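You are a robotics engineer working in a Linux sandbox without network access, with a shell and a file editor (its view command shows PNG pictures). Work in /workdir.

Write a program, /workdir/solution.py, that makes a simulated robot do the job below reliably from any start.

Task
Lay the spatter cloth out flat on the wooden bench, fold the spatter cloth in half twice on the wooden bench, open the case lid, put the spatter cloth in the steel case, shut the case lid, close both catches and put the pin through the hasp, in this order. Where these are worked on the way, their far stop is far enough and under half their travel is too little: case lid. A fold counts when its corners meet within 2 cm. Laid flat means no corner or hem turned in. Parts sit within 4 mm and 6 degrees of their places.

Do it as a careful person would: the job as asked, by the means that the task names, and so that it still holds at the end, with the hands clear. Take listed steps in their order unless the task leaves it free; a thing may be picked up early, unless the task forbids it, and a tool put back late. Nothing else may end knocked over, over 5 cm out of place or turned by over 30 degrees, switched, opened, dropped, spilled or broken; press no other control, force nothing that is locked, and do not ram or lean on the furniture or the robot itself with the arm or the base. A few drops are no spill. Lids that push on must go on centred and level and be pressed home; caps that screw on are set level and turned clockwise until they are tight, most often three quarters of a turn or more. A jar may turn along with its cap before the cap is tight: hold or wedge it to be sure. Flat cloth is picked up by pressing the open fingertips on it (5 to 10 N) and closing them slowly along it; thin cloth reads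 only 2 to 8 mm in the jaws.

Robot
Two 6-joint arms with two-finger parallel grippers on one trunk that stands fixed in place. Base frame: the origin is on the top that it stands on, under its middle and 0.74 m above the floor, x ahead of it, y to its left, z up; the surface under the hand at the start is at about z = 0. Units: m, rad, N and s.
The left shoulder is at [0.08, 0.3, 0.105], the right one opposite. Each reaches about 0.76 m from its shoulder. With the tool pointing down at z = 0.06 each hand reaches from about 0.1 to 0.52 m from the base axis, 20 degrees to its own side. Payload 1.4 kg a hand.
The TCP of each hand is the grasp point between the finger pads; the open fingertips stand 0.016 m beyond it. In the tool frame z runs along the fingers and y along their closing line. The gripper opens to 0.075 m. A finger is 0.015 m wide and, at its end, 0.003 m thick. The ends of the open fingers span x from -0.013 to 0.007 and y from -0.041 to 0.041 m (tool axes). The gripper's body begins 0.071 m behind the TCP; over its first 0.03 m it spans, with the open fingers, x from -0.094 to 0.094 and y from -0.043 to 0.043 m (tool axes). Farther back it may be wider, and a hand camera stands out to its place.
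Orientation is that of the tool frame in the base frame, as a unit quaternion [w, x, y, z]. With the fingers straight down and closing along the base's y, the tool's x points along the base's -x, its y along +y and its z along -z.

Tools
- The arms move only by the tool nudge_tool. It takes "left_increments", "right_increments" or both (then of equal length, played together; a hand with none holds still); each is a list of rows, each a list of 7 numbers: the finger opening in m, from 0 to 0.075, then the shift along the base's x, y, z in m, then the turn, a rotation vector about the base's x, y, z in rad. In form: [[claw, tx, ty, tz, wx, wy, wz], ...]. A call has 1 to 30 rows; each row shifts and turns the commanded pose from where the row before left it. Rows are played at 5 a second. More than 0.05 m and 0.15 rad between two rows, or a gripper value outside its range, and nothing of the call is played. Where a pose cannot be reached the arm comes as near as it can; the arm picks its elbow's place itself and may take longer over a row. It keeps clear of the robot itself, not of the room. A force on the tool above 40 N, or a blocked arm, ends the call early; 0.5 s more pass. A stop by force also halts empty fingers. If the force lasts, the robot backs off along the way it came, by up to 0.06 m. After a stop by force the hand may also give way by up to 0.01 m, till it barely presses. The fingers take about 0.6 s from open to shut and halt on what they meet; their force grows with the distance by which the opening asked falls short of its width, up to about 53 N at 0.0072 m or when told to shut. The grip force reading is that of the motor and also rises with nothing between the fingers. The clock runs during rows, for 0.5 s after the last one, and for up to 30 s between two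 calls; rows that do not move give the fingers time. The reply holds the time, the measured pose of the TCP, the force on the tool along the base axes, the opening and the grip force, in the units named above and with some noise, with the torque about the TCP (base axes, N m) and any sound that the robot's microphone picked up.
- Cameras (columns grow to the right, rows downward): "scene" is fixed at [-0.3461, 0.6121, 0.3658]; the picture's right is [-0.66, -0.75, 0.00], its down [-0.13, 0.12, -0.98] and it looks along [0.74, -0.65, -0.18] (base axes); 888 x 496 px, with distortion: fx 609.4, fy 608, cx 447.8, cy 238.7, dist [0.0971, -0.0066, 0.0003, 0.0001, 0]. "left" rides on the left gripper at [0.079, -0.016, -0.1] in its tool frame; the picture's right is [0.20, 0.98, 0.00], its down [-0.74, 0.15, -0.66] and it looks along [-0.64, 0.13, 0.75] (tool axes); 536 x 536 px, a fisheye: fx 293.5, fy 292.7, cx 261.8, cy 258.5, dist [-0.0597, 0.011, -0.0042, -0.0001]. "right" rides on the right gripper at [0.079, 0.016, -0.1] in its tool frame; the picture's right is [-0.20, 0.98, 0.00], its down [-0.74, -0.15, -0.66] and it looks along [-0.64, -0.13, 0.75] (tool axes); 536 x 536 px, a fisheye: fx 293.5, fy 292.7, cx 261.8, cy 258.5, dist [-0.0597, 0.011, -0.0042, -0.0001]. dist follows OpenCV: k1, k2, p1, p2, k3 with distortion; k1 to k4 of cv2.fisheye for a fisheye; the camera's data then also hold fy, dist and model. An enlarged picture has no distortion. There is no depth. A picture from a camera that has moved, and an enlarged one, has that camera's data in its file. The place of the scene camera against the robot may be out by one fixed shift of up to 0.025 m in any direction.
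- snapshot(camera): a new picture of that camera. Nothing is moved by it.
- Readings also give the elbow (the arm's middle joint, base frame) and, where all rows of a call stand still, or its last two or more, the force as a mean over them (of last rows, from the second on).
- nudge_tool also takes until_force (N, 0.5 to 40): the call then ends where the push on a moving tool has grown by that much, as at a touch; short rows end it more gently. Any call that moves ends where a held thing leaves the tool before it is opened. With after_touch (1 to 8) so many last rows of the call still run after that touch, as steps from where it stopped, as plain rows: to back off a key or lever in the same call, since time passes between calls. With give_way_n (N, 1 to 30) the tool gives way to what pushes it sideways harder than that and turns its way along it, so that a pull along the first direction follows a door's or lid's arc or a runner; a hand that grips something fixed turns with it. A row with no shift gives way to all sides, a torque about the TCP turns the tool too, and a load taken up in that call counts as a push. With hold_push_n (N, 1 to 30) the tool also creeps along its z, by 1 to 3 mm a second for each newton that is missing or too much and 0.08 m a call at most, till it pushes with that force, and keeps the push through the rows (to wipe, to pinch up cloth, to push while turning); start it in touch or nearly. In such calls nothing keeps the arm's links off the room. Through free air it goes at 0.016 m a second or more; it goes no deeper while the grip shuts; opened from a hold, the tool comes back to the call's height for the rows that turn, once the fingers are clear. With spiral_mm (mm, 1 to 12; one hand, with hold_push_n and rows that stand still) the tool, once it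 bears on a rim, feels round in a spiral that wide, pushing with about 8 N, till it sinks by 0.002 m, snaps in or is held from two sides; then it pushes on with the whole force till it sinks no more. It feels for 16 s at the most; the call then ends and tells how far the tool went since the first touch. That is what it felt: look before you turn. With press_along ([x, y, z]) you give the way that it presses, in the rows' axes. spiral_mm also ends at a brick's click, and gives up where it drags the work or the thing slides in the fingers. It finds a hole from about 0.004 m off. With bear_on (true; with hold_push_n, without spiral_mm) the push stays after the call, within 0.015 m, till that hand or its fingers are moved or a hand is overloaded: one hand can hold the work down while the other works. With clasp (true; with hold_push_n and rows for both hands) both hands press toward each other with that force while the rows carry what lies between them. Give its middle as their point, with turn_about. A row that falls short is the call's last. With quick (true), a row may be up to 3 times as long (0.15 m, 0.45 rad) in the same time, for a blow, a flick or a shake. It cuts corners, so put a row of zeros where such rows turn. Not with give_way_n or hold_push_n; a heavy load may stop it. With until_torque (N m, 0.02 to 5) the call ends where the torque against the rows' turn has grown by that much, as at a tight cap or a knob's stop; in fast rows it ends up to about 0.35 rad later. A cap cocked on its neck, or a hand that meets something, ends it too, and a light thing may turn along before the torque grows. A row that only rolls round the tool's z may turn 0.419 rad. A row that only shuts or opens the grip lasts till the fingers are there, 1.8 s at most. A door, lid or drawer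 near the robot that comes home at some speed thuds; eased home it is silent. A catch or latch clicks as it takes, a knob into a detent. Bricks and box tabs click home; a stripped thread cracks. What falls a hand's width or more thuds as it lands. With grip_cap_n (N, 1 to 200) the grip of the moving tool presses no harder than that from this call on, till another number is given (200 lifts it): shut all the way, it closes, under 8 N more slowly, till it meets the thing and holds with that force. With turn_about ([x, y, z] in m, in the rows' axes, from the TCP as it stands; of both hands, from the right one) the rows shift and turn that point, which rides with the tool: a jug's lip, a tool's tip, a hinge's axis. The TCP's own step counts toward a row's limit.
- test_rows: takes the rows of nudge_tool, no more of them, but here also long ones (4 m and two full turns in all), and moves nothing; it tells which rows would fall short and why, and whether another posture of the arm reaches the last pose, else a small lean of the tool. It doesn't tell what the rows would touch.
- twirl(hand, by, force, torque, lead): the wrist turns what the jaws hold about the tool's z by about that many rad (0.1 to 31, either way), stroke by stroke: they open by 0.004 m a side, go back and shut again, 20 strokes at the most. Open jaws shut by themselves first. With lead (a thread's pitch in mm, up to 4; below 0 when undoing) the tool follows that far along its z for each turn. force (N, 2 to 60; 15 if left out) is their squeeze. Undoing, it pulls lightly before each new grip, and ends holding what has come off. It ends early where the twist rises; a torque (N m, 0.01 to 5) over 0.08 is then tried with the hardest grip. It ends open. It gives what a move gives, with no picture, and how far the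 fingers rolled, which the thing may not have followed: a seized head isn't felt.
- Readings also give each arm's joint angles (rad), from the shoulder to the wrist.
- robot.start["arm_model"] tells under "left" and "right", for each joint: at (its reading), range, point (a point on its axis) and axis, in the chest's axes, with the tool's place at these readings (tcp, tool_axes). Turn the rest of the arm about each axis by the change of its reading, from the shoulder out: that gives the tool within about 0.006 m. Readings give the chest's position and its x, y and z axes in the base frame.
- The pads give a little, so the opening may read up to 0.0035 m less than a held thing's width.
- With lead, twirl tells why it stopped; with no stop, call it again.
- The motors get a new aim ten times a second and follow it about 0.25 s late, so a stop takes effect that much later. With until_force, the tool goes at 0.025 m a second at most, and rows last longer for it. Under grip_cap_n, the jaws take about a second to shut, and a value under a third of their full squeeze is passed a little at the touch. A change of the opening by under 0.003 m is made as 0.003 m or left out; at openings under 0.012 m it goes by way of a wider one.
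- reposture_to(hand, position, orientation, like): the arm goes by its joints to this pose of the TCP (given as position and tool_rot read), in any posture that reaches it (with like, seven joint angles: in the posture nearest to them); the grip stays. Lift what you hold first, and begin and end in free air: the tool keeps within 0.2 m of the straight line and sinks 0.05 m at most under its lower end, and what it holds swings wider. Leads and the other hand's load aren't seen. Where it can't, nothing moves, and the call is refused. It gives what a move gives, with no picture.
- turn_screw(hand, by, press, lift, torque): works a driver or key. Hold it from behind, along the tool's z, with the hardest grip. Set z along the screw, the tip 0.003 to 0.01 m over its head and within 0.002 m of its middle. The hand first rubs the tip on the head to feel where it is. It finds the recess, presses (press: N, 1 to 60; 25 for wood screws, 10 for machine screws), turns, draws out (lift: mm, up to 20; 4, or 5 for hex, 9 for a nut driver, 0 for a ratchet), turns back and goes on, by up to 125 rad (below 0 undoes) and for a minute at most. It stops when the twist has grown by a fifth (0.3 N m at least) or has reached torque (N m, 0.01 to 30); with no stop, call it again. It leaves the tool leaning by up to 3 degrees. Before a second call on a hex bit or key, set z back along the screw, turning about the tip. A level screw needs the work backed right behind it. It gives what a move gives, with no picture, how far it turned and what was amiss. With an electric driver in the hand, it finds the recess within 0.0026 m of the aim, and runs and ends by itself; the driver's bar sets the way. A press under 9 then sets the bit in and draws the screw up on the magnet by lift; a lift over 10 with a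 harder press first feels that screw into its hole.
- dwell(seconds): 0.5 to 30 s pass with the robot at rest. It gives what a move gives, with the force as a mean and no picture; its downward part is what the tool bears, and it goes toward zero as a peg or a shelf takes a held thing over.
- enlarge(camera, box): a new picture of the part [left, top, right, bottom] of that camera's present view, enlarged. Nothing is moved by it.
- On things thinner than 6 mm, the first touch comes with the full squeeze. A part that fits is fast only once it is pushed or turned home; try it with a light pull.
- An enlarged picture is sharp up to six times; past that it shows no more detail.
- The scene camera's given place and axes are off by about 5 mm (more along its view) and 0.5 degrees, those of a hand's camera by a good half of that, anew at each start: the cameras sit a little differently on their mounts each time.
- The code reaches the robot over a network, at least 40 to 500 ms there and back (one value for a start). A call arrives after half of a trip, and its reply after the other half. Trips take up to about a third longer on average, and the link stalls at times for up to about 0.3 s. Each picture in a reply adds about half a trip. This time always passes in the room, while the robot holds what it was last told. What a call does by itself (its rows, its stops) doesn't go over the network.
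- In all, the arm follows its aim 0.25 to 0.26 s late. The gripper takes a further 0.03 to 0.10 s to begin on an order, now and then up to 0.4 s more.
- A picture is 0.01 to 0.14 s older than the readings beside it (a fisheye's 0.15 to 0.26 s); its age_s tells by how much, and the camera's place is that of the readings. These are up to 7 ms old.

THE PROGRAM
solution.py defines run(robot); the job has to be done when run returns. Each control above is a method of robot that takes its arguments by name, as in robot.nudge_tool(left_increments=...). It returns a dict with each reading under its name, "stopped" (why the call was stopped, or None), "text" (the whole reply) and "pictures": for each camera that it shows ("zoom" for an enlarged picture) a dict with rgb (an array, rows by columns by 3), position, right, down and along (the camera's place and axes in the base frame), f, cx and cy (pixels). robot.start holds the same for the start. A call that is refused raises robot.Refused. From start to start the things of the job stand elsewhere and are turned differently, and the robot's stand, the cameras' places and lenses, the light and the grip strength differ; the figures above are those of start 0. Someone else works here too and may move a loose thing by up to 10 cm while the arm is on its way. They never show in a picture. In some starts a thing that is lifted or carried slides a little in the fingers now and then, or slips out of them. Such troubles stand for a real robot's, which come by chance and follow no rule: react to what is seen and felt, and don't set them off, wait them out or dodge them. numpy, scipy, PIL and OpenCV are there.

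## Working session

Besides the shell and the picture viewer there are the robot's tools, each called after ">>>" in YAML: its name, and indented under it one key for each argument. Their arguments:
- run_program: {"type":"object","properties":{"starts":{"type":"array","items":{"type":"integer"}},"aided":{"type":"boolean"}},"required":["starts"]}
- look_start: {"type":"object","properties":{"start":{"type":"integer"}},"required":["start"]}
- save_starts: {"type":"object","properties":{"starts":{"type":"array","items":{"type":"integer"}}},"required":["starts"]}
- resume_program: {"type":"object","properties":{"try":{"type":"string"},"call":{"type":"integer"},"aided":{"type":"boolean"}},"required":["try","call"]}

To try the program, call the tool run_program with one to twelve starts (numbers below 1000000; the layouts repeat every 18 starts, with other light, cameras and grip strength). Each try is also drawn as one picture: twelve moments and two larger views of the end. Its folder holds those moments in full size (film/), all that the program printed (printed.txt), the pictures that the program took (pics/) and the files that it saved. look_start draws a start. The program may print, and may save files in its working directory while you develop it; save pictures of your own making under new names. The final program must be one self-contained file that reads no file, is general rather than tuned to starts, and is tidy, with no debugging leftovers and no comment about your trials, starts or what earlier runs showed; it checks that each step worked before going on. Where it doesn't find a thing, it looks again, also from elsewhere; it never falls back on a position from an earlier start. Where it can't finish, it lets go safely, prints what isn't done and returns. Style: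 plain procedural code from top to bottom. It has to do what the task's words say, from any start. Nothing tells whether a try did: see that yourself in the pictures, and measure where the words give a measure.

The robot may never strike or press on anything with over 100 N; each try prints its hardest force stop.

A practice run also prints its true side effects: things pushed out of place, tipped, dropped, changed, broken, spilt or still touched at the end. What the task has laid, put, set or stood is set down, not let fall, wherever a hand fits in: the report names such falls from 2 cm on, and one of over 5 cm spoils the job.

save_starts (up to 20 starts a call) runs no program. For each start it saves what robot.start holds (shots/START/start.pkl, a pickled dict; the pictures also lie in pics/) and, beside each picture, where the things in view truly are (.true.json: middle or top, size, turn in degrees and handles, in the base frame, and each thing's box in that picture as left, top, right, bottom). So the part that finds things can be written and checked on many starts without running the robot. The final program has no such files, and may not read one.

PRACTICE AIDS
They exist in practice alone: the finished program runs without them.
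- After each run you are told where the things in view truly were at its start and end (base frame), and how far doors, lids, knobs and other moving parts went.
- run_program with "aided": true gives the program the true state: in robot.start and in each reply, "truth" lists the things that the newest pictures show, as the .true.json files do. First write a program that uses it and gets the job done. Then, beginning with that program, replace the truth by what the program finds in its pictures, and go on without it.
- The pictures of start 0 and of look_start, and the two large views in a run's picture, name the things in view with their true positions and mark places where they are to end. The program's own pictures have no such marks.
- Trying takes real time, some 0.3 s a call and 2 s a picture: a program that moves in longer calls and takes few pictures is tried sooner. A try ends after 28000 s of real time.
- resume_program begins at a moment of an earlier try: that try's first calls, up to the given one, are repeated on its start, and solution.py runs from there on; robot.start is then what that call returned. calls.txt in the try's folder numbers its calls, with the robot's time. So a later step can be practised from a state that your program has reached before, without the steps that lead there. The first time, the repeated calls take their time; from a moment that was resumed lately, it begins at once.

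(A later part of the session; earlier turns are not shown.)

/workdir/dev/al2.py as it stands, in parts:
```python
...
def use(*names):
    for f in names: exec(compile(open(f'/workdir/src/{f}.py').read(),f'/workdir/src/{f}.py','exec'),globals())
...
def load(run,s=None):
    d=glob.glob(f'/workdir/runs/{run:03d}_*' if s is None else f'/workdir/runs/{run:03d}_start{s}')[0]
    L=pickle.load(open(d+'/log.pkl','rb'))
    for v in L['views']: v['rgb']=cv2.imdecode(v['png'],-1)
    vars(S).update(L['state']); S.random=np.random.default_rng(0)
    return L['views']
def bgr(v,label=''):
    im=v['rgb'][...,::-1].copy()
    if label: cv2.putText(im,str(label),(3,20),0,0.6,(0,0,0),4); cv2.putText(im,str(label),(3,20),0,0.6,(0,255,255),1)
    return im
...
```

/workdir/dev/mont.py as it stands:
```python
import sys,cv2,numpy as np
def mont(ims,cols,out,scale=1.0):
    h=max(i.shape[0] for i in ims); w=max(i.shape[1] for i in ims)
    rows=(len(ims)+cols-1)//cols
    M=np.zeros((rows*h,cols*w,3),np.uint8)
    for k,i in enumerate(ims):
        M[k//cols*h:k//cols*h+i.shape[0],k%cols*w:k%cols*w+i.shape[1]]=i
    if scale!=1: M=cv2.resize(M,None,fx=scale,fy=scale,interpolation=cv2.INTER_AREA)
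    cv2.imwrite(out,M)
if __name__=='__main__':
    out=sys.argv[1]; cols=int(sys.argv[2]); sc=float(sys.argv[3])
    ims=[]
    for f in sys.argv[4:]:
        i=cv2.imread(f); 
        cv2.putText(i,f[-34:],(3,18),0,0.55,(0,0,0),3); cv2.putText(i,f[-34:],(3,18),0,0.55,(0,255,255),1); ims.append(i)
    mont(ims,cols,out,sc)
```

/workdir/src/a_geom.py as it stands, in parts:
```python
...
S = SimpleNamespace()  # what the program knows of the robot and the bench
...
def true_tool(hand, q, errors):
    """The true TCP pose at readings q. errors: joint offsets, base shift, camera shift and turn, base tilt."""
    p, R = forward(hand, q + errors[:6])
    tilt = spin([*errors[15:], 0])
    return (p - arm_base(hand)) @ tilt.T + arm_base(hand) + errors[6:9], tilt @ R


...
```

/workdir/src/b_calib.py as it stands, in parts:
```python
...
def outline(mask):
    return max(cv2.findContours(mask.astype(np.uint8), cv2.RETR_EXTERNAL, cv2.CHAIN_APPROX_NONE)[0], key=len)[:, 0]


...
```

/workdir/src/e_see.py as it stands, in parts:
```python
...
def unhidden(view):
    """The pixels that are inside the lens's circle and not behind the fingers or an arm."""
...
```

```bash
cd /workdir; cat src/h_case.py; cat src/x8.py; cat dev/al2.py dev/v18.py dev/v19.py dev/v20.py dev/fake.py
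```

```text
# ---------------------------------------------------------------- the lid and the catches

HINGE, HANDLE = np.array([0, 0.115, 0.05]), np.array([0, -0.065, 0.081])  # in the case's frame, when shut
LID_STOP = np.radians(102)
CATCH_PIVOT, CATCH_TAB = np.array([0, -0.118, 0.015]), np.array([0, -0.135, 0.0625])
CATCH_OPEN, CATCH_X = np.radians(50), (-0.07, 0.07)


def swung(points, pivot, angle):
    """Where points of the case lie in the room when turned by angles about an axis along the hinge."""
    return in_room(*np.moveaxis((turn(0, angle) @ (points - pivot)[..., None])[..., 0] + pivot, -1, 0))


def best_path(hand, options, grip, **room):
    """Of several (cost, fingertip places, tool axes), the one that leaves the arm the most room."""
    costs = []
    for cost, tips, R in options:
        q = joints_at(hand, np.r_[tips, tips - 0.045 * R[:, :, 2]], np.r_[R, R])
        costs.append(cost + np.nan_to_num(strain(hand, q, grip, **room) + 0.03 * (q[:, 4:] ** 2).sum(1), nan=1e6).max())
    note("best_path", hand, min(costs), options[np.argmin(costs)][2][0][:, 2], options[np.argmin(costs)][2][0][:, 0])  # dev
    if min(costs) > 6:
        raise Failed("a place is out of reach")
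    return options[np.argmin(costs)][1:]


def swing_lid(first, last):
    """Take the lid's handle with the left hand and swing it from one angle to another. True if the hand kept it."""
    angles, options = np.linspace(first, last, 30), []
    for lean in np.arange(-0.4, 0.81, 0.1):
        for tilt, share in ((0, 0.7), (0, 0.6), (0, 0.55)):
            R = turn(2, S.case[2]) @ turn(0, -tilt - share * angles) @ hand_axes(0, lean)
            options.append((lean ** 2 + tilt ** 2 + (0.7 - share) ** 2, swung(HANDLE, HINGE, -angles) + 0.011 * R[:, :, 2], R))
    tips, R = best_path("left", options, 0.012, case=False)
    travel("left", joints_at("left", tips[0] - 0.045 * R[0, :, 2], R[0]), grip=0.032)
    look("left")  # dev
    go("left", tips[0] - 0.018 * R[0, :, 2], R[0], step=0.02)
    settle({"left": tips[0] - 0.018 * R[0, :, 2]}, 0.002)
    shift(["left"], 0.018 * R[0, :, 2], 0.01)
    settle({"left": tips[0]}, 0.003)
    fingers(["left"], [0] * 6, grip_cap_n=15)
    look("left")  # dev
    path = joints_at("left", tips, R)
    kept = 0.004 < width("left") < 0.02 and not follow({"left": path[:26]}, 0.015) and not follow({"left": path[25:]}, 0.005)
    kept = kept and 0.004 < width("left") < 0.02
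    note("lid", kept, tip_pose("left")[0] - tips[-1], D.truth["case lid"]["now"])  # dev
    scene()  # dev
    fingers(["left"], [0.02, 0.03, 0.03], grip_cap_n=200)
    shift(["left"], -0.045 * R[-1, :, 2], 0.02)
    return kept


def push_catch(x):
    """Lift a catch's tab along its arc on the slanting side of the right hand's shut fingers, and press it home."""
    angles, options = np.linspace(CATCH_OPEN + 0.2, -0.2, 20), []
    tabs = swung(CATCH_TAB + [x, 0, 0], CATCH_PIVOT, angles)
    for slant in (0.7, 0.8, 0.9):
        for roll in np.arange(4) * np.pi / 2:
            for bearing in (-0.2, 0, 0.2):
                R = turn(2, S.case[2] + np.pi / 2 + bearing) @ turn(1, -slant) @ turn(2, roll) @ DOWN
                face = unit(np.cross(R[:, 2], -level(S.case[2])))
                options.append(((slant - 0.8) ** 2 + bearing ** 2, tabs + 0.011 * R[:, 2] - 0.006 * face, np.array([R] * len(tabs))))
    tips, R = best_path("right", options, 0, case=False)
    ready = tips[0] - 0.04 * level(S.case[2] + np.pi / 2) + 0.015 * UP
    travel("right", joints_at("right", ready + 0.04 * UP, R[0]), grip=0, floor=0.02)
    go("right", ready, R[0], step=0.02)
    go("right", tips[0], R[0], step=0.015)
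    settle({"right": tips[0]}, 0.002)
    look("right"); scene()  # dev
    follow({"right": joints_at("right", tips, R)}, 0.006)
    for _ in range(4):  # dev
        scene(); note("catch", [(k, t["now"]) for k, t in D.truth.items() if "catch" in k])  # dev
        if "click" in S.reply["text"]: break  # dev
        shift(["right"], 0.008 * level(S.case[2] + np.pi / 2), 0.004)  # dev
    look("right")  # dev
    go("right", tips[-1] - 0.07 * R[0, :, 2], R[0])


# ---------------------------------------------------------------- the pin

HASP = (0, -0.1265, 0.054)  # the top of its hole
PIN_RADIUS, PIN_REACH = 0.0075, 0.041  # of the head; from the head's middle to the point
PIN_SLANT = 0.55


def yellowness(view):
    red, yellow = tints(view)
    return np.where(red < 0.35, yellow, 0)


def pins_in(view):
    """The pins that a view shows lying on the bench: the middle of the head, the way to the point, and a score."""
    found, (red, yellow) = [], tints(view)
    for part in blobs(yellowness(view) > 0.55, 12)[:8]:
        rim = on_plane(view, outline(part), PIN_RADIUS)
        head = on_plane(view, np.argwhere(part).mean(0)[::-1], PIN_RADIUS)
        if not 0.007 < size(rim - head).max() < 0.019:
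            continue
        ways = level(np.radians(np.arange(0, 360, 1.0)))
        shank = head + ways[:, None] * np.arange(0.015, 0.038, 0.001)[:, None]
        aside = np.cross(UP, ways)[:, None]
        steel = [np.mean([sample(view, -yellow - red, shank + d * aside).mean(1) for d in ds], 0)
                 for ds in ((-0.0015, 0, 0.0015), (-0.0065,), (0.0065,))]
        score = steel[0] - np.maximum(steel[1], steel[2]).clip(0)
        best = np.argmax(score)
        near = (ways @ ways[best] > 0.96) * np.maximum(score - score[best] / 2, 0)
        note("pin?", in_case(head), score[best], np.degrees(heading(ways[best])), size(rim - head).max())  # dev
        if score[best] > 0.12:
            found.append(SimpleNamespace(head=head, way=unit(near @ ways), score=score[best]))
    return sorted(found, key=lambda pin: -pin.score)


def close_up(hand, point, span):
    """An enlarged picture of so wide a part of the room about a point."""
    view = dict(S.robot.start["pictures"][hand])
    view["eye"], view["axes"] = true_camera(hand, joints(hand), S.errors[hand])
    half = max(span / 2 / size(point - view["eye"]) * view["f"], 45)
    middle = np.clip(project(view, point), half, np.array(view["rgb"].shape[1::-1]) - 1 - half)
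    return look(hand, [*(middle - half), *(middle + half)])


def find_pin(near=None):
    """Look for the pin where it was last, then all over the free bench."""
    places = [(0.15, 0.13, "left"), (0.17, -0.05, "left"), (0.3, -0.15, "right"), (0.3, -0.35, "right"), (0.3, 0.25, "left")]
    if near is not None:
        places.insert(0, (*near[:2], "left" if in_case(near)[1] > -0.16 else "right"))
    for x, y, hand in 2 * places:
        park(OTHER[hand])
        pins = [pin for pin in pins_in(look_over(hand, square([x, y, 0], 0.2), distance=0.3)) if in_case(pin.head)[1] < 0.2]
        if pins:
            return pin_seen(hand, pins[0]) or pins[0]
    raise Failed("the pin was not found")


def pin_seen(hand, pin):
    """The pin as an enlarged picture shows it, or None if it is no longer about there."""
    pins = [p for p in pins_in(close_up(hand, pin.head + 0.015 * pin.way, 0.14)) if size(p.head - pin.head) < 0.02]
    t = D.truth["locking pin"]; note("pin", *((pins[0].head + 0.016 * pins[0].way - S.case * [1, 1, 0] + [*CS[D.start % 18], 0] - t["centre"], np.degrees(heading(pins[0].way)), t["yaw"]) if pins else ()))  # dev
    return pins[0] if pins else None


def pin_poses(hand, points, R, grip):
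    """The cost of holding the pin's head at these points with these axes, and of coming down on them."""
    cost = 0
    for rise in (0, 0.05):
        q = joints_at(hand, points + 0.004 * R[..., 2] + rise * UP, R)
        cost = cost + strain(hand, q, grip, 0.01, other=False) + 0.02 * np.nan_to_num((q[..., 4:] ** 2).sum(-1))
    return cost


def slanting_grip(pin):
    """The right hand's axes for a grip in which the pin can be stood upright, and their cost."""
    R = hand_axes(heading(-pin.way), -PIN_SLANT)
    return R, pin_poses("right", pin.head, R, 0.035)


def easy_grip(pin):
    """Any hand and axes with which the pin can be picked up, and their cost."""
    skew, flip, lean = (a.ravel() for a in np.meshgrid(np.arange(-0.6, 0.61, 0.1), (0, np.pi), np.arange(-0.6, 0.61, 0.1)))
    R = hand_axes(heading(pin.way) + skew + flip, lean)
    costs = {hand: pin_poses(hand, pin.head, R, 0.035) + 6 * skew ** 2 + lean ** 2 for hand in SIDE}
    hand = min(SIDE, key=lambda h: costs[h].min())
    return hand, R[np.argmin(costs[hand])], costs[hand].min()


def lay_pin(hand, head, way):
    """Lay the held pin on the free bench, turned for the slanting grip. Returns where."""
    x, y, yaw = (a.ravel() for a in np.meshgrid(np.arange(-0.12, 0.05, 0.03), (-0.22, -0.25, -0.28), np.arange(0, 6.3, 0.15)))
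    pins = SimpleNamespace(head=in_room(x, y, PIN_RADIUS), way=level(yaw))
    R = turn(2, yaw) @ np.array([way, [0, 1, 0] * np.sign(way[:1]) * -1, np.cross(way, [0, 1, 0]) * -np.sign(way[0])])
    cost = pin_poses(hand, pins.head, R, 0.035) + 5 * size(pins.head - in_room(-0.04, -0.25)) ** 2
    cost += sum(slanting_grip(SimpleNamespace(head=pins.head, way=level(yaw + off)))[1] for off in (-0.2, 0, 0.2))
    k = np.argmin(np.nan_to_num(cost, nan=1e9))
    note("lay_pin", hand, in_case(pins.head[k]), yaw[k], cost[k], R[k][:, 2])  # dev
    aim = pins.head[k] - R[k] @ head
    travel(hand, joints_at(hand, aim + 0.06 * UP, R[k]), floor=0.03)
    go(hand, aim + 0.015 * UP, R[k], step=0.015)
    settle({hand: aim + 0.012 * UP})
    shift([hand], -0.012 * UP, 0.006)
    settle({hand: aim}, 0.0015)
    fingers([hand], [0.014, 0.018, 0.024, 0.035])
    shift([hand], 0.07 * UP, 0.02)
    return pins.head[k]


def take_pin(hand, pin, R):
    """Grip the pin by its head. Returns the head's place and the way to the point in tool axes, or None."""
    travel(hand, joints_at(hand, pin.head + 0.05 * UP, R), grip=0.035, floor=0.03)
    seen = pin_seen(hand, pin)
    if seen is None or seen.way @ pin.way < 0.9:
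        return None
    R = turn(2, wrap(heading(seen.way) - heading(pin.way))) @ R
    aim = seen.head + 0.004 * R[:, 2] - 0.002 * seen.way
    go(hand, aim + 0.02 * UP, R, step=0.02)
    settle({hand: aim + 0.018 * UP}, 0.001)
    shift([hand], -0.016 * UP, 0.008)
    settle({hand: aim + 0.001 * UP}, 0.0015)
    tip, R = tip_pose(hand)
    fingers([hand], [0.026, 0.02, 0.014, 0.008, 0, 0, 0])
    look(hand)  # dev
    shift([hand], 0.07 * UP, 0.015)
    if holds_pin(hand):
        return (seen.head - tip) @ R * [1, 0, 1], unit(seen.way @ R * [1, 0, 1])
    fingers([hand], [0.035] * 2)
    return None


def holds_pin(hand):
    return 0.009 < width(hand) < 0.018


def upright(way):
    """Tool axes, all round, with which a pin held that way points straight down."""
    yaws = np.radians(np.arange(0, 360, 10))
    return turn(2, yaws) @ spin(unit(np.cross(way, -UP) + [0, 1e-9, 0]) * np.arccos(-way[2]))


def insert_pin(hand, head, way):
    """Stand the pin over the hasp and lower it through. True if it went all the way in."""
    R = upright(way)
    hole = in_room(*HASP)
    tips = hole + 0.011 * UP - R @ head
    cost = sum(strain(hand, joints_at(hand, tips + rise * UP, R), 0.03, 0.01, case=False, other=False) for rise in (0, 0.05))
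    for k in range(len(R)):
        centres, radii = body(hand, joints_at(hand, tips[k], R[k]), 0.03)
        cost[k] += 2000 * np.nan_to_num(np.maximum(radii + 0.008 - box_distance(in_case(centres), [-0.112, -0.14, 0], [0.112, 0.12, 0.065]), 0)[6:] ** 2, nan=1).sum()
    cost += 0.05 * np.nan_to_num((joints_at(hand, tips, R)[:, 4:] ** 2).sum(1))
    tip, R = tips[np.argmin(cost)], R[np.argmin(cost)]
    note("insert", hand, cost.min(), R[:, 2], R[:, 0])  # dev
    travel(hand, joints_at(hand, tip + 0.075 * UP, R))
    go(hand, tip + 0.04 * UP, R, step=0.015)
    settle({hand: tip + 0.036 * UP})
    close_up(hand, hole + 0.015 * UP, 0.09)  # dev
    for _ in range(2):  # dev
        look_over(OTHER[hand], [hole + 0.005 * UP, hole + 0.02 * UP], LOG[-2:-1] if _ else (), 0.25); close_up(OTHER[hand], hole + 0.015 * UP, 0.09)  # dev
    note("pin truth", D.truth["locking pin"], "hole", np.add(HASP, [*CS[D.start % 18], 0]))  # dev
    shift([hand], -0.04 * UP, 0.004, until_force=5)
    if tip_pose(hand)[0][2] > tip[2] + 0.012:
        close_up(OTHER[hand], hole + 0.015 * UP, 0.09)  # dev
        fingers([hand], [0] * 3, hold_push_n=8, press_along=[0, 0, -1], spiral_mm=5)
    close_up(OTHER[hand], hole + 0.015 * UP, 0.09)  # dev
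    note("pin depth", tip_pose(hand)[0] - tip)  # dev
    if tip_pose(hand)[0][2] > tip[2] + 0.008:
        return False
    fingers([hand], [0.018, 0.03, 0.03])
    shift([hand], -0.06 * R[:, 2], 0.02)
    close_up(OTHER[hand], hole + 0.015 * UP, 0.09)  # dev
    return True


def pin_the_hasp():
    near = None
    for _ in range(8):
        pin = find_pin(near)
        near = pin.head
        hand, (R, cost) = "right", slanting_grip(pin)
        slanting = cost < 1
        if not slanting:
            hand, R, cost = easy_grip(pin)
        note("pin grip", hand, slanting, cost, in_case(pin.head))  # dev
        park(OTHER[hand])
        held = take_pin(hand, pin, R)
        if held and slanting and insert_pin(hand, *held):
            return
        if held and holds_pin(hand):
            shift([hand], 0.05 * UP * slanting + 0.001 * UP)
            near = lay_pin(hand, *held)
    raise Failed("the pin is not through the hasp")
def report(tag,views,mask):
    t=true_corners(); T=D.truth['spatter cloth']
    note('STATE',tag,T['lies_open'],T['top_z'],in_case(t).round(3),'area',mask.sum()/9e4,'views',len(views),'last',len(LOG)-1)
def hangnote(tag):
    note('HANG',tag,in_case(true_corners()).round(2),D.truth['spatter cloth']['lies_open'])
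def shake():
    hangnote('before')
    if D.start%2==0: return
    rows=[[0,x,0,0,0,0,0] for x in (-.03,-.03,-.03,0,-.07,0,.08,0,-.08,0,.08,0,-.08,0,.07,0,0,0,0,0,0,0,.02,.02,.02,.02,.01,0,0,0)]
    play({h:rows for h in SIDE},quick=True); scene(); hangnote('shaken')
def cloth_part():
    laid=0
    for n in range(8):
        park('left'); views,mask=survey(in_room(far_edge()-.15,LANE)); report(n,views,mask)
        if laid>=3 or S.reply['clock']>380: break
        if laid and take_near_hem(mask):
            laid+=lay_sheet(0.15 if S.case[0]>.34 else 0.19)
        elif laid and S.grip['right']==0: pass
        else:
            laid=0
            if take_any(views,mask) and take_lowest() and lay_triangle() and take_tip(): laid=int(lay_sheet(0.21))
        put_down()
def case_part():
    global LANE
    def shots(*spots):
        for p in spots:
            look_over('right',[p],distance=0.22); close_up('right',p,0.12)
    shots(in_room(0,-.13,.05))
    park('right'); swing_lid(0,LID_STOP+0.02); S.lid_open=True; scene(); note('lid now',D.truth['case lid']['now'])
    look_over('right',square(in_room(0,0,0.02),0.2)); park('right')
    swing_lid(LID_STOP,-0.03); S.lid_open=False; park('left'); scene(); note('lid now',D.truth['case lid']['now'])
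    for x in CATCH_X: push_catch(x)
    shots(in_room(-.07,-.13,.05),in_room(.07,-.13,.05))
    views,mask=survey(in_room(far_edge()-.15,LANE))
    if take_any(views,mask):
        carry({'right':[tip_pose('right')[0]+.15*UP,in_room(0,-.42,.3),in_room(.02,-.44,.15),in_room(.04,-.5,.05)]}); let_go(['right'])
    pin_the_hasp(); scene()
def main(robot):
    dev_begin(robot)
    if D.start in (0,10,12,13): case_part()
    else: cloth_part()
import sys,glob,json,os,pickle,time
sys.path.insert(0,'/workdir/dev')
from mont import mont
def use(*names):
    for f in names: exec(compile(open(f'/workdir/src/{f}.py').read(),f'/workdir/src/{f}.py','exec'),globals())
use('a_geom')
np.set_printoptions(suppress=True,precision=4,linewidth=170)
def oldshots(d):
    out=[]; last=None
    for e in pickle.load(open(d+'/log.pkl','rb')):
        if 'left_position' in e: last=e
        if 'rgb' in e and e['cam'] in SIDE:
            c=dict(e['pictures'][e['cam']]); c.update(rgb=e['rgb'],hand=e['cam'],q=read_joints(last,e['cam']),grip=last[e['cam']+'_grip_width'],tag=e['tag'],truth=e.get('truth')); out.append(c)
    return out
def startpkl(s): return pickle.load(open(f'/workdir/shots/{s}/start.pkl','rb'))
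CS=[(.37,.095),(.32,.095),(.32,.095),(.37,.045),(.42,.095),(.32,.095),(.42,.095),(.42,.045),(.32,.145),(.37,.095),(.42,.095),(.32,.095),(.42,.045),(.37,.145),(.32,.095),(.32,.095),(.32,.145),(.32,.195)]
def load(run,s=None):
    d=glob.glob(f'/workdir/runs/{run:03d}_*' if s is None else f'/workdir/runs/{run:03d}_start{s}')[0]
    L=pickle.load(open(d+'/log.pkl','rb'))
    for v in L['views']: v['rgb']=cv2.imdecode(v['png'],-1)
    vars(S).update(L['state']); S.random=np.random.default_rng(0)
    return L['views']
def bgr(v,label=''):
    im=v['rgb'][...,::-1].copy()
    if label: cv2.putText(im,str(label),(3,20),0,0.6,(0,0,0),4); cv2.putText(im,str(label),(3,20),0,0.6,(0,255,255),1)
    return im
def dots(im,v,P,col=(255,0,255),r=2):
    for u in project(v,np.reshape(P,(-1,3))):
        if np.isfinite(u).all() and abs(u).max()<5000: cv2.circle(im,tuple(u.round().astype(int)),r,col,-1)
    return im
def to_map(P):
    l=in_case(P); return np.stack([(l[...,1]-MAP_Y[0])/CELL,(l[...,0]-MAP_X[0])/CELL],-1)
def topview(v,mask=None,corners=(),label='',s=None,box=(-.26,.16,-.56,-.12)):
    im=sample(v,v['rgb'],map_points())[...,::-1].astype(np.uint8).copy()
    if mask is not None: cv2.drawContours(im,[outline(mask)],-1,(255,255,255),1)
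    a=((np.array(box[:2])-MAP_X[0])/CELL).round().astype(int); b=((np.array(box[2:])-MAP_Y[0])/CELL).round().astype(int)
    im=im[a[0]:a[1],b[0]:b[1]][::-1,::-1].copy()
    px=lambda P:tuple((np.array([b[1]-1,a[1]-1])-to_map(P)).round().astype(int))
    for c in corners:
        for e in c['edges']: cv2.line(im,px(c['point']),px(c['point']+e['along']*e['run']),(0,255,0),1)
        cv2.putText(im,f"{c['doubt']:.1f}",px(c['point']-c['inward']*0.02),0,0.5,(0,0,0),2)
    t=v['truth'].get('spatter cloth')
    if t and s is not None:
        for k,c in enumerate(np.array(t['own_corners'])-[*CS[s%18],0]):
            p=px(in_room(*c)); cv2.circle(im,p,2,(255,0,0),-1); cv2.putText(im,str(k),p,0,0.5,(255,0,0),2)
        label=f"{label} {t['lies_open']} {t['top_z']}"
    cv2.putText(im,str(label),(5,20),0,0.6,(0,0,0),4); cv2.putText(im,str(label),(5,20),0,0.6,(255,255,255),1)
    return im
exec(open('/workdir/dev/al2.py').read()); use('b_calib','c_move','d_hold','e_see')
# tagged top views, one row per start
run=int(sys.argv[1]); ims=[]; cols=int(sys.argv[2]); first=int(os.environ.get('FIRST',0)); W=int(1900/cols)
for s in map(int,sys.argv[3:]):
    V=load(run,s); row=[]
    for i,v in enumerate(V):
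        if 'tag' in v:
            both=[u for u in V[max(i-2,0):i+1] if u.get('hand')=='right' and u['where'][-1]=='look_over']
            P=map_points(); u=max(both,key=lambda u:shows('right',u['q'],square(np.r_[np.mean(u['truth']['spatter cloth']['own_corners'],0)[:2],0],.3))[0].sum()) if 0 else both[0]
            row.append(cv2.resize(topview(u,label=f"s{s} {v['tag']}",s=s,box=(-.30,.15,-.58,-.13)),(W,W),interpolation=cv2.INTER_AREA))
    row=row[first:first+cols]; ims+=row+[np.zeros((W,W,3),np.uint8)]*(cols-len(row))
mont(ims,cols,'/workdir/dev/a.png',1.0)
exec(open('/workdir/dev/al2.py').read()); use('b_calib','c_move','d_hold','e_see')
# one tagged top view per start: v19 RUN TAG cols starts
run=int(sys.argv[1]); ims=[]; cols=int(sys.argv[3]); W=int(1900/cols)
for s in map(int,sys.argv[4:]):
    V=load(run,s)
    for i,v in enumerate(V):
        if v.get('tag') in sys.argv[2].split(','):
            both=[u for u in V[max(i-2,0):i+1] if u.get('hand')=='right' and u['where'][-1]=='look_over']
            ims.append(cv2.resize(topview(both[0],label=f"s{s} {v['tag']}",s=s,box=(-.30,.15,-.58,-.13)),(W,W),interpolation=cv2.INTER_AREA))
mont(ims,cols,'/workdir/dev/a.png',1.0)
exec(open('/workdir/dev/al2.py').read()); use('b_calib','c_move','d_hold','e_see')
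# v20 RUN WHERE cols starts : raw hand views whose call stack holds WHERE (crop round the fingers)
run=int(sys.argv[1]); ims=[]; cols=int(sys.argv[3]); W=int(1900/cols); N=int(os.environ.get('N',99))
for s in map(int,sys.argv[4:]):
    V=load(run,s); k=0
    for i,v in enumerate(V):
        if any(w in sys.argv[2].split(',') for w in v['where'][-1:]) and k<N:
            k+=1; im=bgr(v)
            if 'hand' in v: im=im[60:400,90:430]
            else: im=im[20:420,180:580]
            im=cv2.resize(im,(W,W),interpolation=cv2.INTER_CUBIC); cv2.putText(im,f"s{s} {i} {v.get('hand','')}",(3,20),0,.6,(0,255,255),2); ims.append(im)
mont(ims,cols,'/workdir/dev/a.png',1.0)
# kinematic stand-in, to catch plain mistakes before a real run
exec(open('/workdir/dev/al2.py').read())
class Fake:
    class Refused(Exception): pass
    def __init__(s,n):
        s.start=startpkl(n); s.q={h:read_joints(s.start,h) for h in SIDE}; s.g={h:.075 for h in SIDE}; s.t=0; s.C=np.array(CS[n%18]); s.path=[]
        s.truth=[dict(name='spatter cloth',own_corners=[[*(s.C+k),.001] for k in eval(os.environ.get('CORNERS','((-.12,-.2),(.05,-.25),(.0,-.39),(-.12,-.47))'))],lies_open=.9,top_z=.002)]; s.truth+=[dict(name='case lid',now=0),dict(name='locking pin',centre=[0,0,0],yaw=0)]; s.start['truth']=s.truth; s.pin=(np.array([.133,.05,.0075]),level(np.array(1.0))); s.w={h:.002 for h in SIDE}
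    def rep(s):
        r=dict(clock=s.t,stopped=None,text='')
        for h in SIDE:
            q=s.q[h]; k=-SIDE[h]; r[h+'_joint angles']=[k*q[0],q[1],0,q[2],q[3],k*q[4]+np.pi/2,k*q[5]]; r[h+'_force']=[0,0,0]; r[h+'_moment']=[0,0,0]; r[h+'_grip_width']=max(s.g[h],0.012 if D.start in (0,10,12,13) else 0.002); r[h+'_grip_force']=0
        return r
    def nudge_tool(s,**kw):
        for h in SIDE:
            rows=kw.get(h+'_increments',[]); p,R=forward(h,s.q[h]); assert len(rows)<=30
            for r in rows:
                assert size(np.array(r[1:4]))<=(.15 if kw.get('quick') else .05) and size(np.array(r[4:]))<=.15 and 0<=r[0]<=.075,r
                p=p+r[1:4]; R=spin(r[4:])@R; q=inverse(h,p,R)
                if joint_room(q)<0: print('LIMIT',h,q,p)
                if not np.isnan(q).any(): s.q[h]=q
                pt,Rt=true_tool(h,s.q[h],S.errors[h])
                if r[0]==0 and s.g[h]>0: s.att=(h,(s.pin[0]-pt)@Rt,s.pin[1]@Rt) if size(pt-s.pin[0])<.025 else None
                if r[0]==0 and getattr(s,'att',None) and s.att[0]==h: s.pin=(pt+Rt@s.att[1],Rt@s.att[2])
                s.g[h]=r[0]; s.path.append((h,q))
        s.t+=0.8+0.2*max(len(kw.get(h+'_increments',[])) for h in SIDE)
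        return s.rep()
    def dwell(s,seconds): s.t+=seconds; return s.rep()
    def enlarge(s,camera,box): return dict(pictures={'zoom':s.snapshot(camera)['pictures'][camera]})
    def snapshot(s,camera):
        v=dict(s.start['pictures'][camera])
        if camera=='scene': return dict(pictures={camera:v})
        v['eye'],v['axes']=true_camera(camera,s.q[camera],S.errors[camera] if D.start is not None else np.zeros(17))
        uv=np.stack(np.meshgrid(np.arange(536),np.arange(536)),-1); im=np.zeros((536,536,3),np.uint8)+np.uint8([190,150,100])
        pr=forward('right',s.q['right'])[0]; pl=forward('left',s.q['left'])[0]; C=np.r_[s.C,0]
        if pr[2]>.45: polys=[pr+np.array([[0,0,0],[.08,0,-.27],[.01,.02,-.39]]),pr+np.array([[0,0,0],[-.03,.07,-.27],[.01,.02,-.39]])]
        elif s.g['left']==0 and s.g['right']>0 and pl[2]<.1: polys=[np.array([pl*[1,1,0],pl*[1,1,0]+[0,-.38,0],pl*[1,1,0]+[-.2,-.19,0]])]; s.stage=1
        elif getattr(s,'stage',0): polys=[np.array([[x,C[1]+y,0] for x,y in ((.28,-.192),(.28,-.492),(.41,-.492),(.41,-.192))])]
        else: polys=[C+np.array([[x,y,0] for x,y in ((.05,-.38),(-.02,-.2),(-.15,-.26),(-.1,-.44))])]
        for P in polys: cv2.fillPoly(im,[(project(v,through([*P,P[0]],20))*16).astype(np.int32)],[200,110,55],shift=4)
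        for z in np.linspace(0,.054,14): im[(abs(on_plane(v,uv,z)[...,:2]-s.C)<.112).all(-1)]=[50,100,70]
        hd,w=s.pin; n=np.cross(UP,w)
        for a,b,r,col in ((0,.041,.003,[150,150,155]),(-.009,.009,.0075,[220,160,30])): cv2.fillPoly(im,[(project(v,[hd+a*w+r*n,hd+b*w+r*n,hd+b*w-r*n,hd+a*w-r*n])*16).astype(np.int32)],col,shift=4)
        v['rgb']=cv2.GaussianBlur(im,(0,0),0.7)
        return dict(pictures={camera:v},truth=s.truth)
if __name__=='__main__':
    exec(compile(open('/workdir/solution.py').read(),'/workdir/solution.py','exec')); os.chdir('/tmp'); fingertip_pixels=lambda v:[]
    for n in sys.argv[1:]:
        TXT.clear(); f=Fake(int(n)); t=time.time(); run(f); print(n,'sim',round(f.t),'cpu',round(time.time()-t),[l for l in TXT if '    ' not in l[:32] and 'view' not in l][-6:])
```

```bash
cd /workdir; python3 dev/v18.py 018 7 0 1 2 3 7 8 2>&1 | tail -3; ls runs | tail -15; ls runs/018_start0 | head -20
```

```text
017_start7
017_start8
017_start9
018_start0
018_start1
018_start10
018_start12
018_start13
018_start17
018_start2
018_start3
018_start4
018_start7
018_start8
018_start9
calls.txt
film
film.png
log.pkl
log.txt
pics
printed.txt
solution.py
```

View /workdir/dev/a.png

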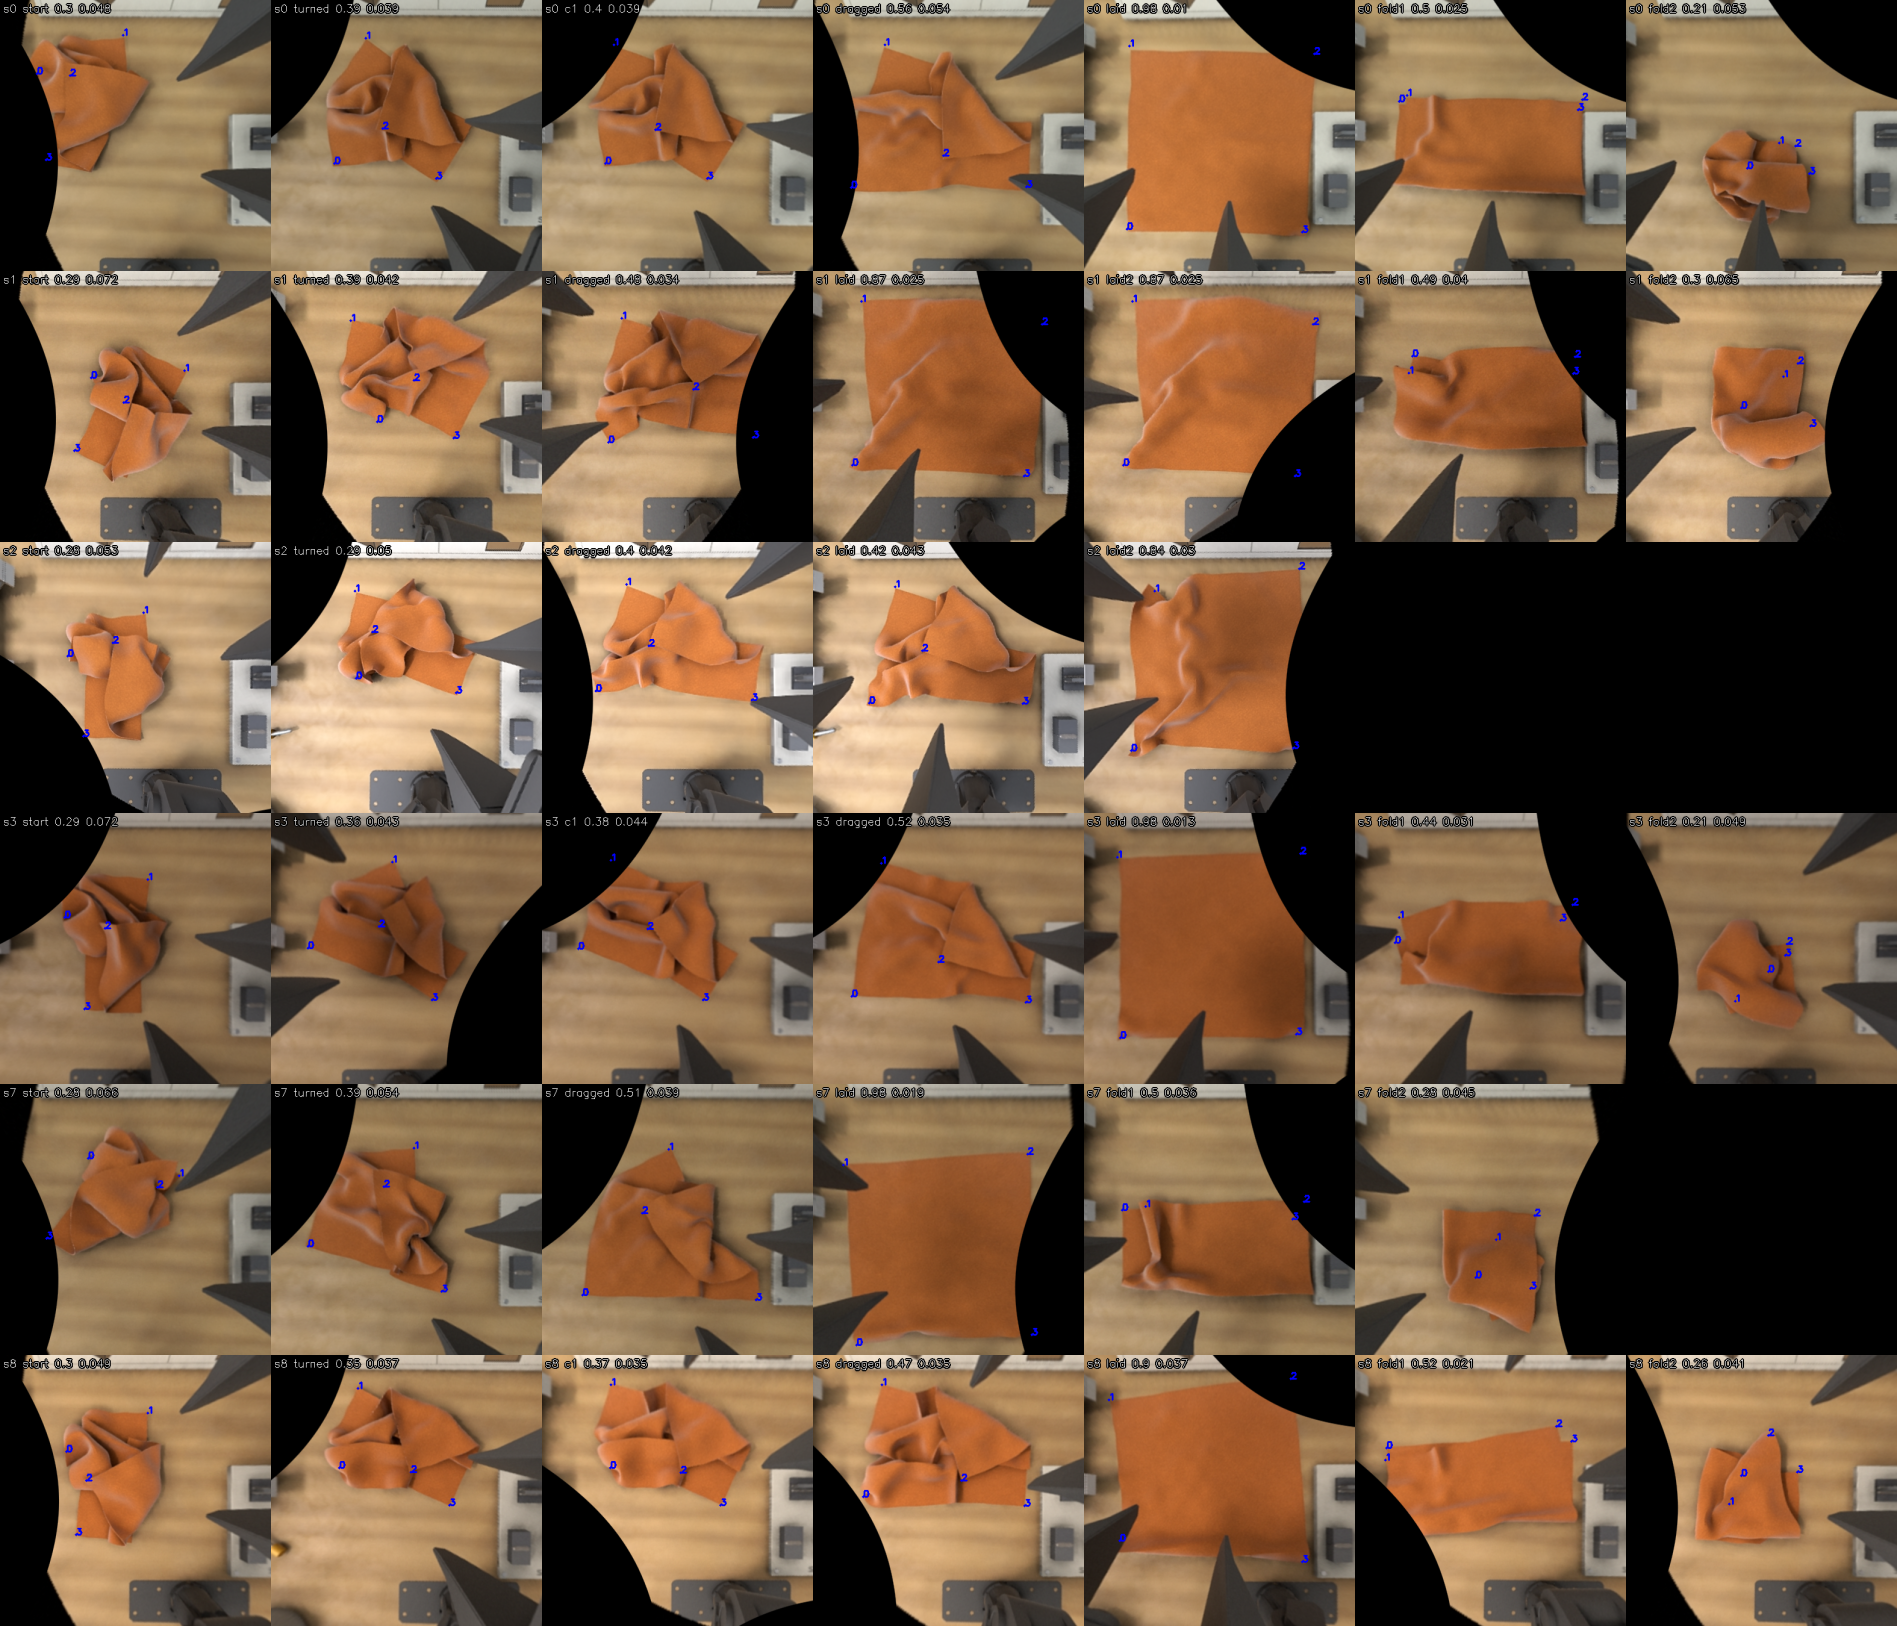

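```bash
cd /workdir; cat > dev/v21.py <<'E'
exec(open('/workdir/dev/al2.py').read()); use('b_calib','c_move','d_hold','e_see')
ims=[]
for s in (0,3):
    V=load(18,s); k=0
    for i,v in enumerate(V):
        if v['where'][-1] in('pinch','lay_sheet') and 'hand' in v and k<6:
            k+=1; im=bgr(v,f"s{s} {i} {v['hand']} {v['where'][-1]}"); cv2.drawContours(im,[outline(unhidden(v)>0)],-1,(255,255,0),1)
            p,R=true_tool(v['hand'],v['q'],S.errors[v['hand']]); print(s,i,v['hand'],R[:,2].round(2),R[:,0].round(2))
            if k not in (3,4): ims.append(im)
mont(ims,4,'/workdir/dev/a.png',0.9)
E
python3 dev/v21.py
```

```text
0 16 left [-0.01 -0.14 -0.99] [-0.03  0.99 -0.14]
0 17 right [ 0.02 -0.01 -1.  ] [ 0.02 -1.    0.01]
0 18 left [ 0.01 -0.17 -0.99] [-0.03  0.98 -0.17]
0 19 right [ 0.05 -0.03 -1.  ] [ 0.03 -1.    0.03]
0 21 left [ 0.03 -0.04 -1.  ] [-0.01  1.   -0.04]
0 22 right [-0.16  0.23 -0.96] [-0.1  -0.97 -0.22]
3 16 left [-0.   -0.26 -0.97] [ 0.03  0.97 -0.26]
3 17 right [ 0.02 -0.05 -1.  ] [-0.03 -1.    0.05]
3 18 left [-0.   -0.25 -0.97] [ 0.03  0.97 -0.25]
3 19 right [-0.01 -0.03 -1.  ] [-0.03 -1.    0.03]
3 21 left [ 0.08 -0.17 -0.98] [ 0.02  0.99 -0.17]
3 22 right [-0.17 -0.03 -0.98] [-0.06 -1.    0.05]
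```

View /workdir/dev/a.png

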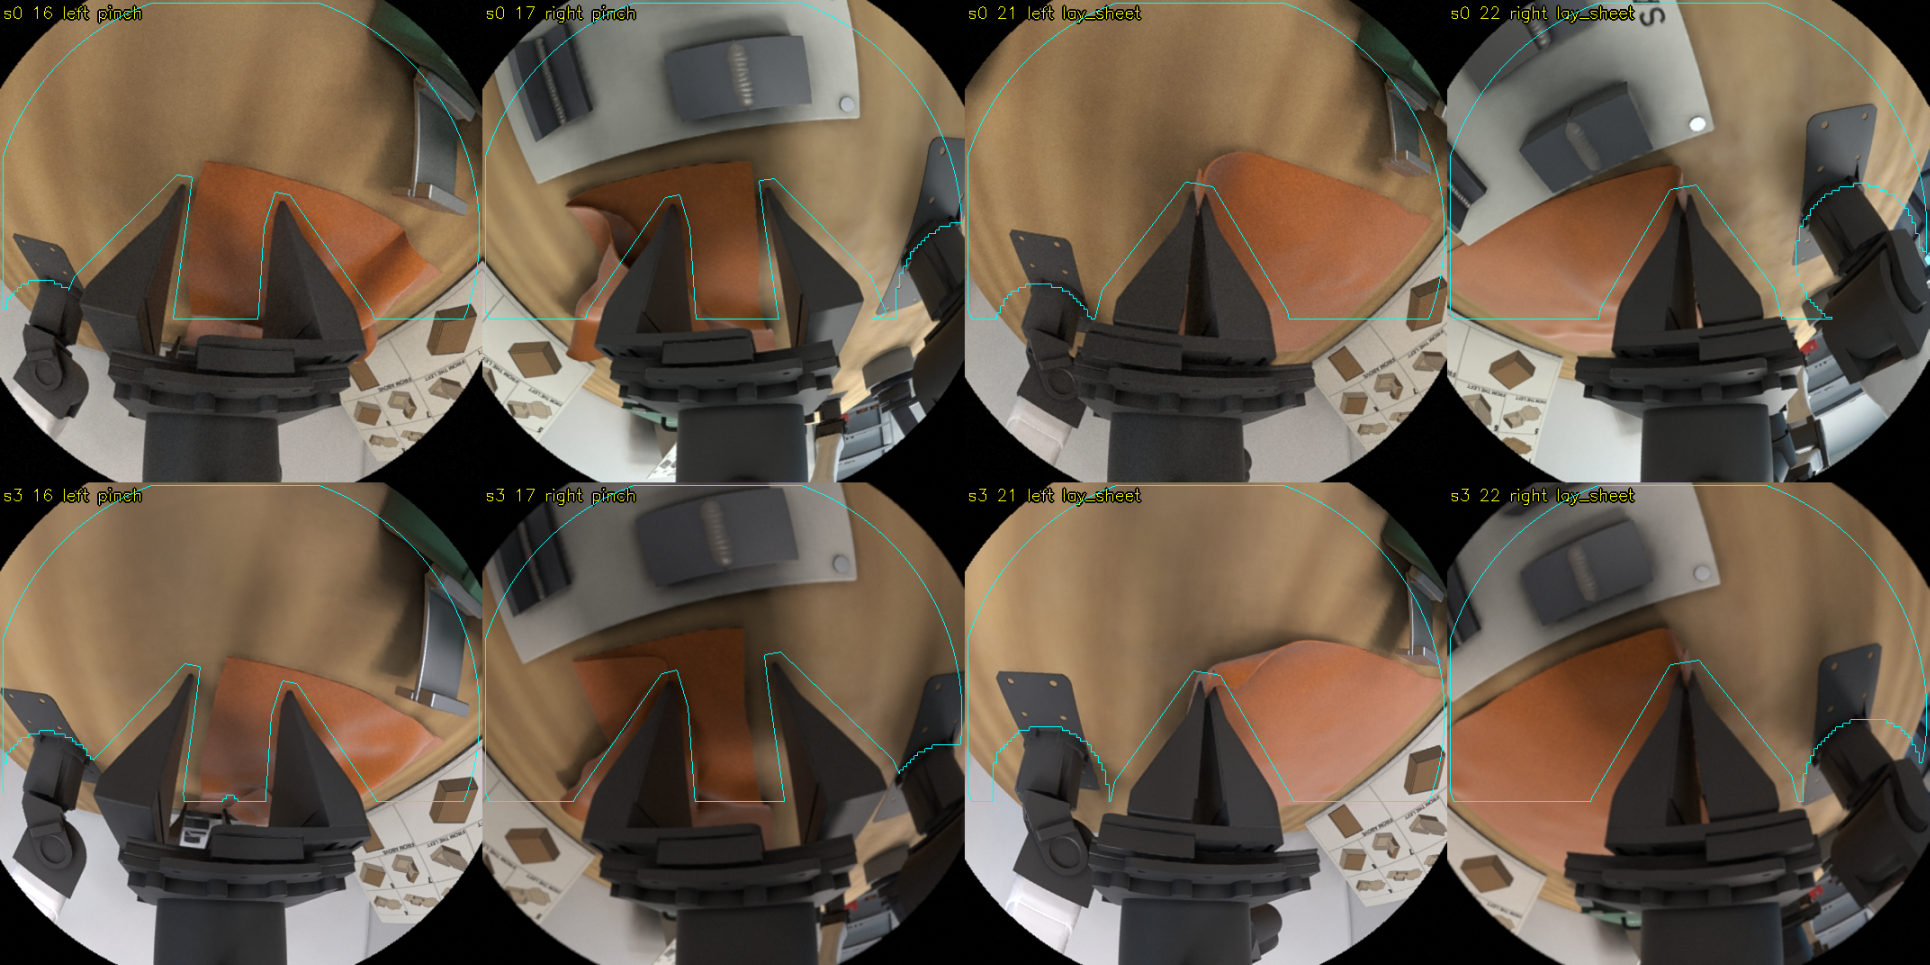

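```bash
cd /workdir; python3 dev/v19.py 18 start,turned,dragged,laid 8 4 9 10 12 13 17 2>&1 | tail -3
```

```text
(no output)
```

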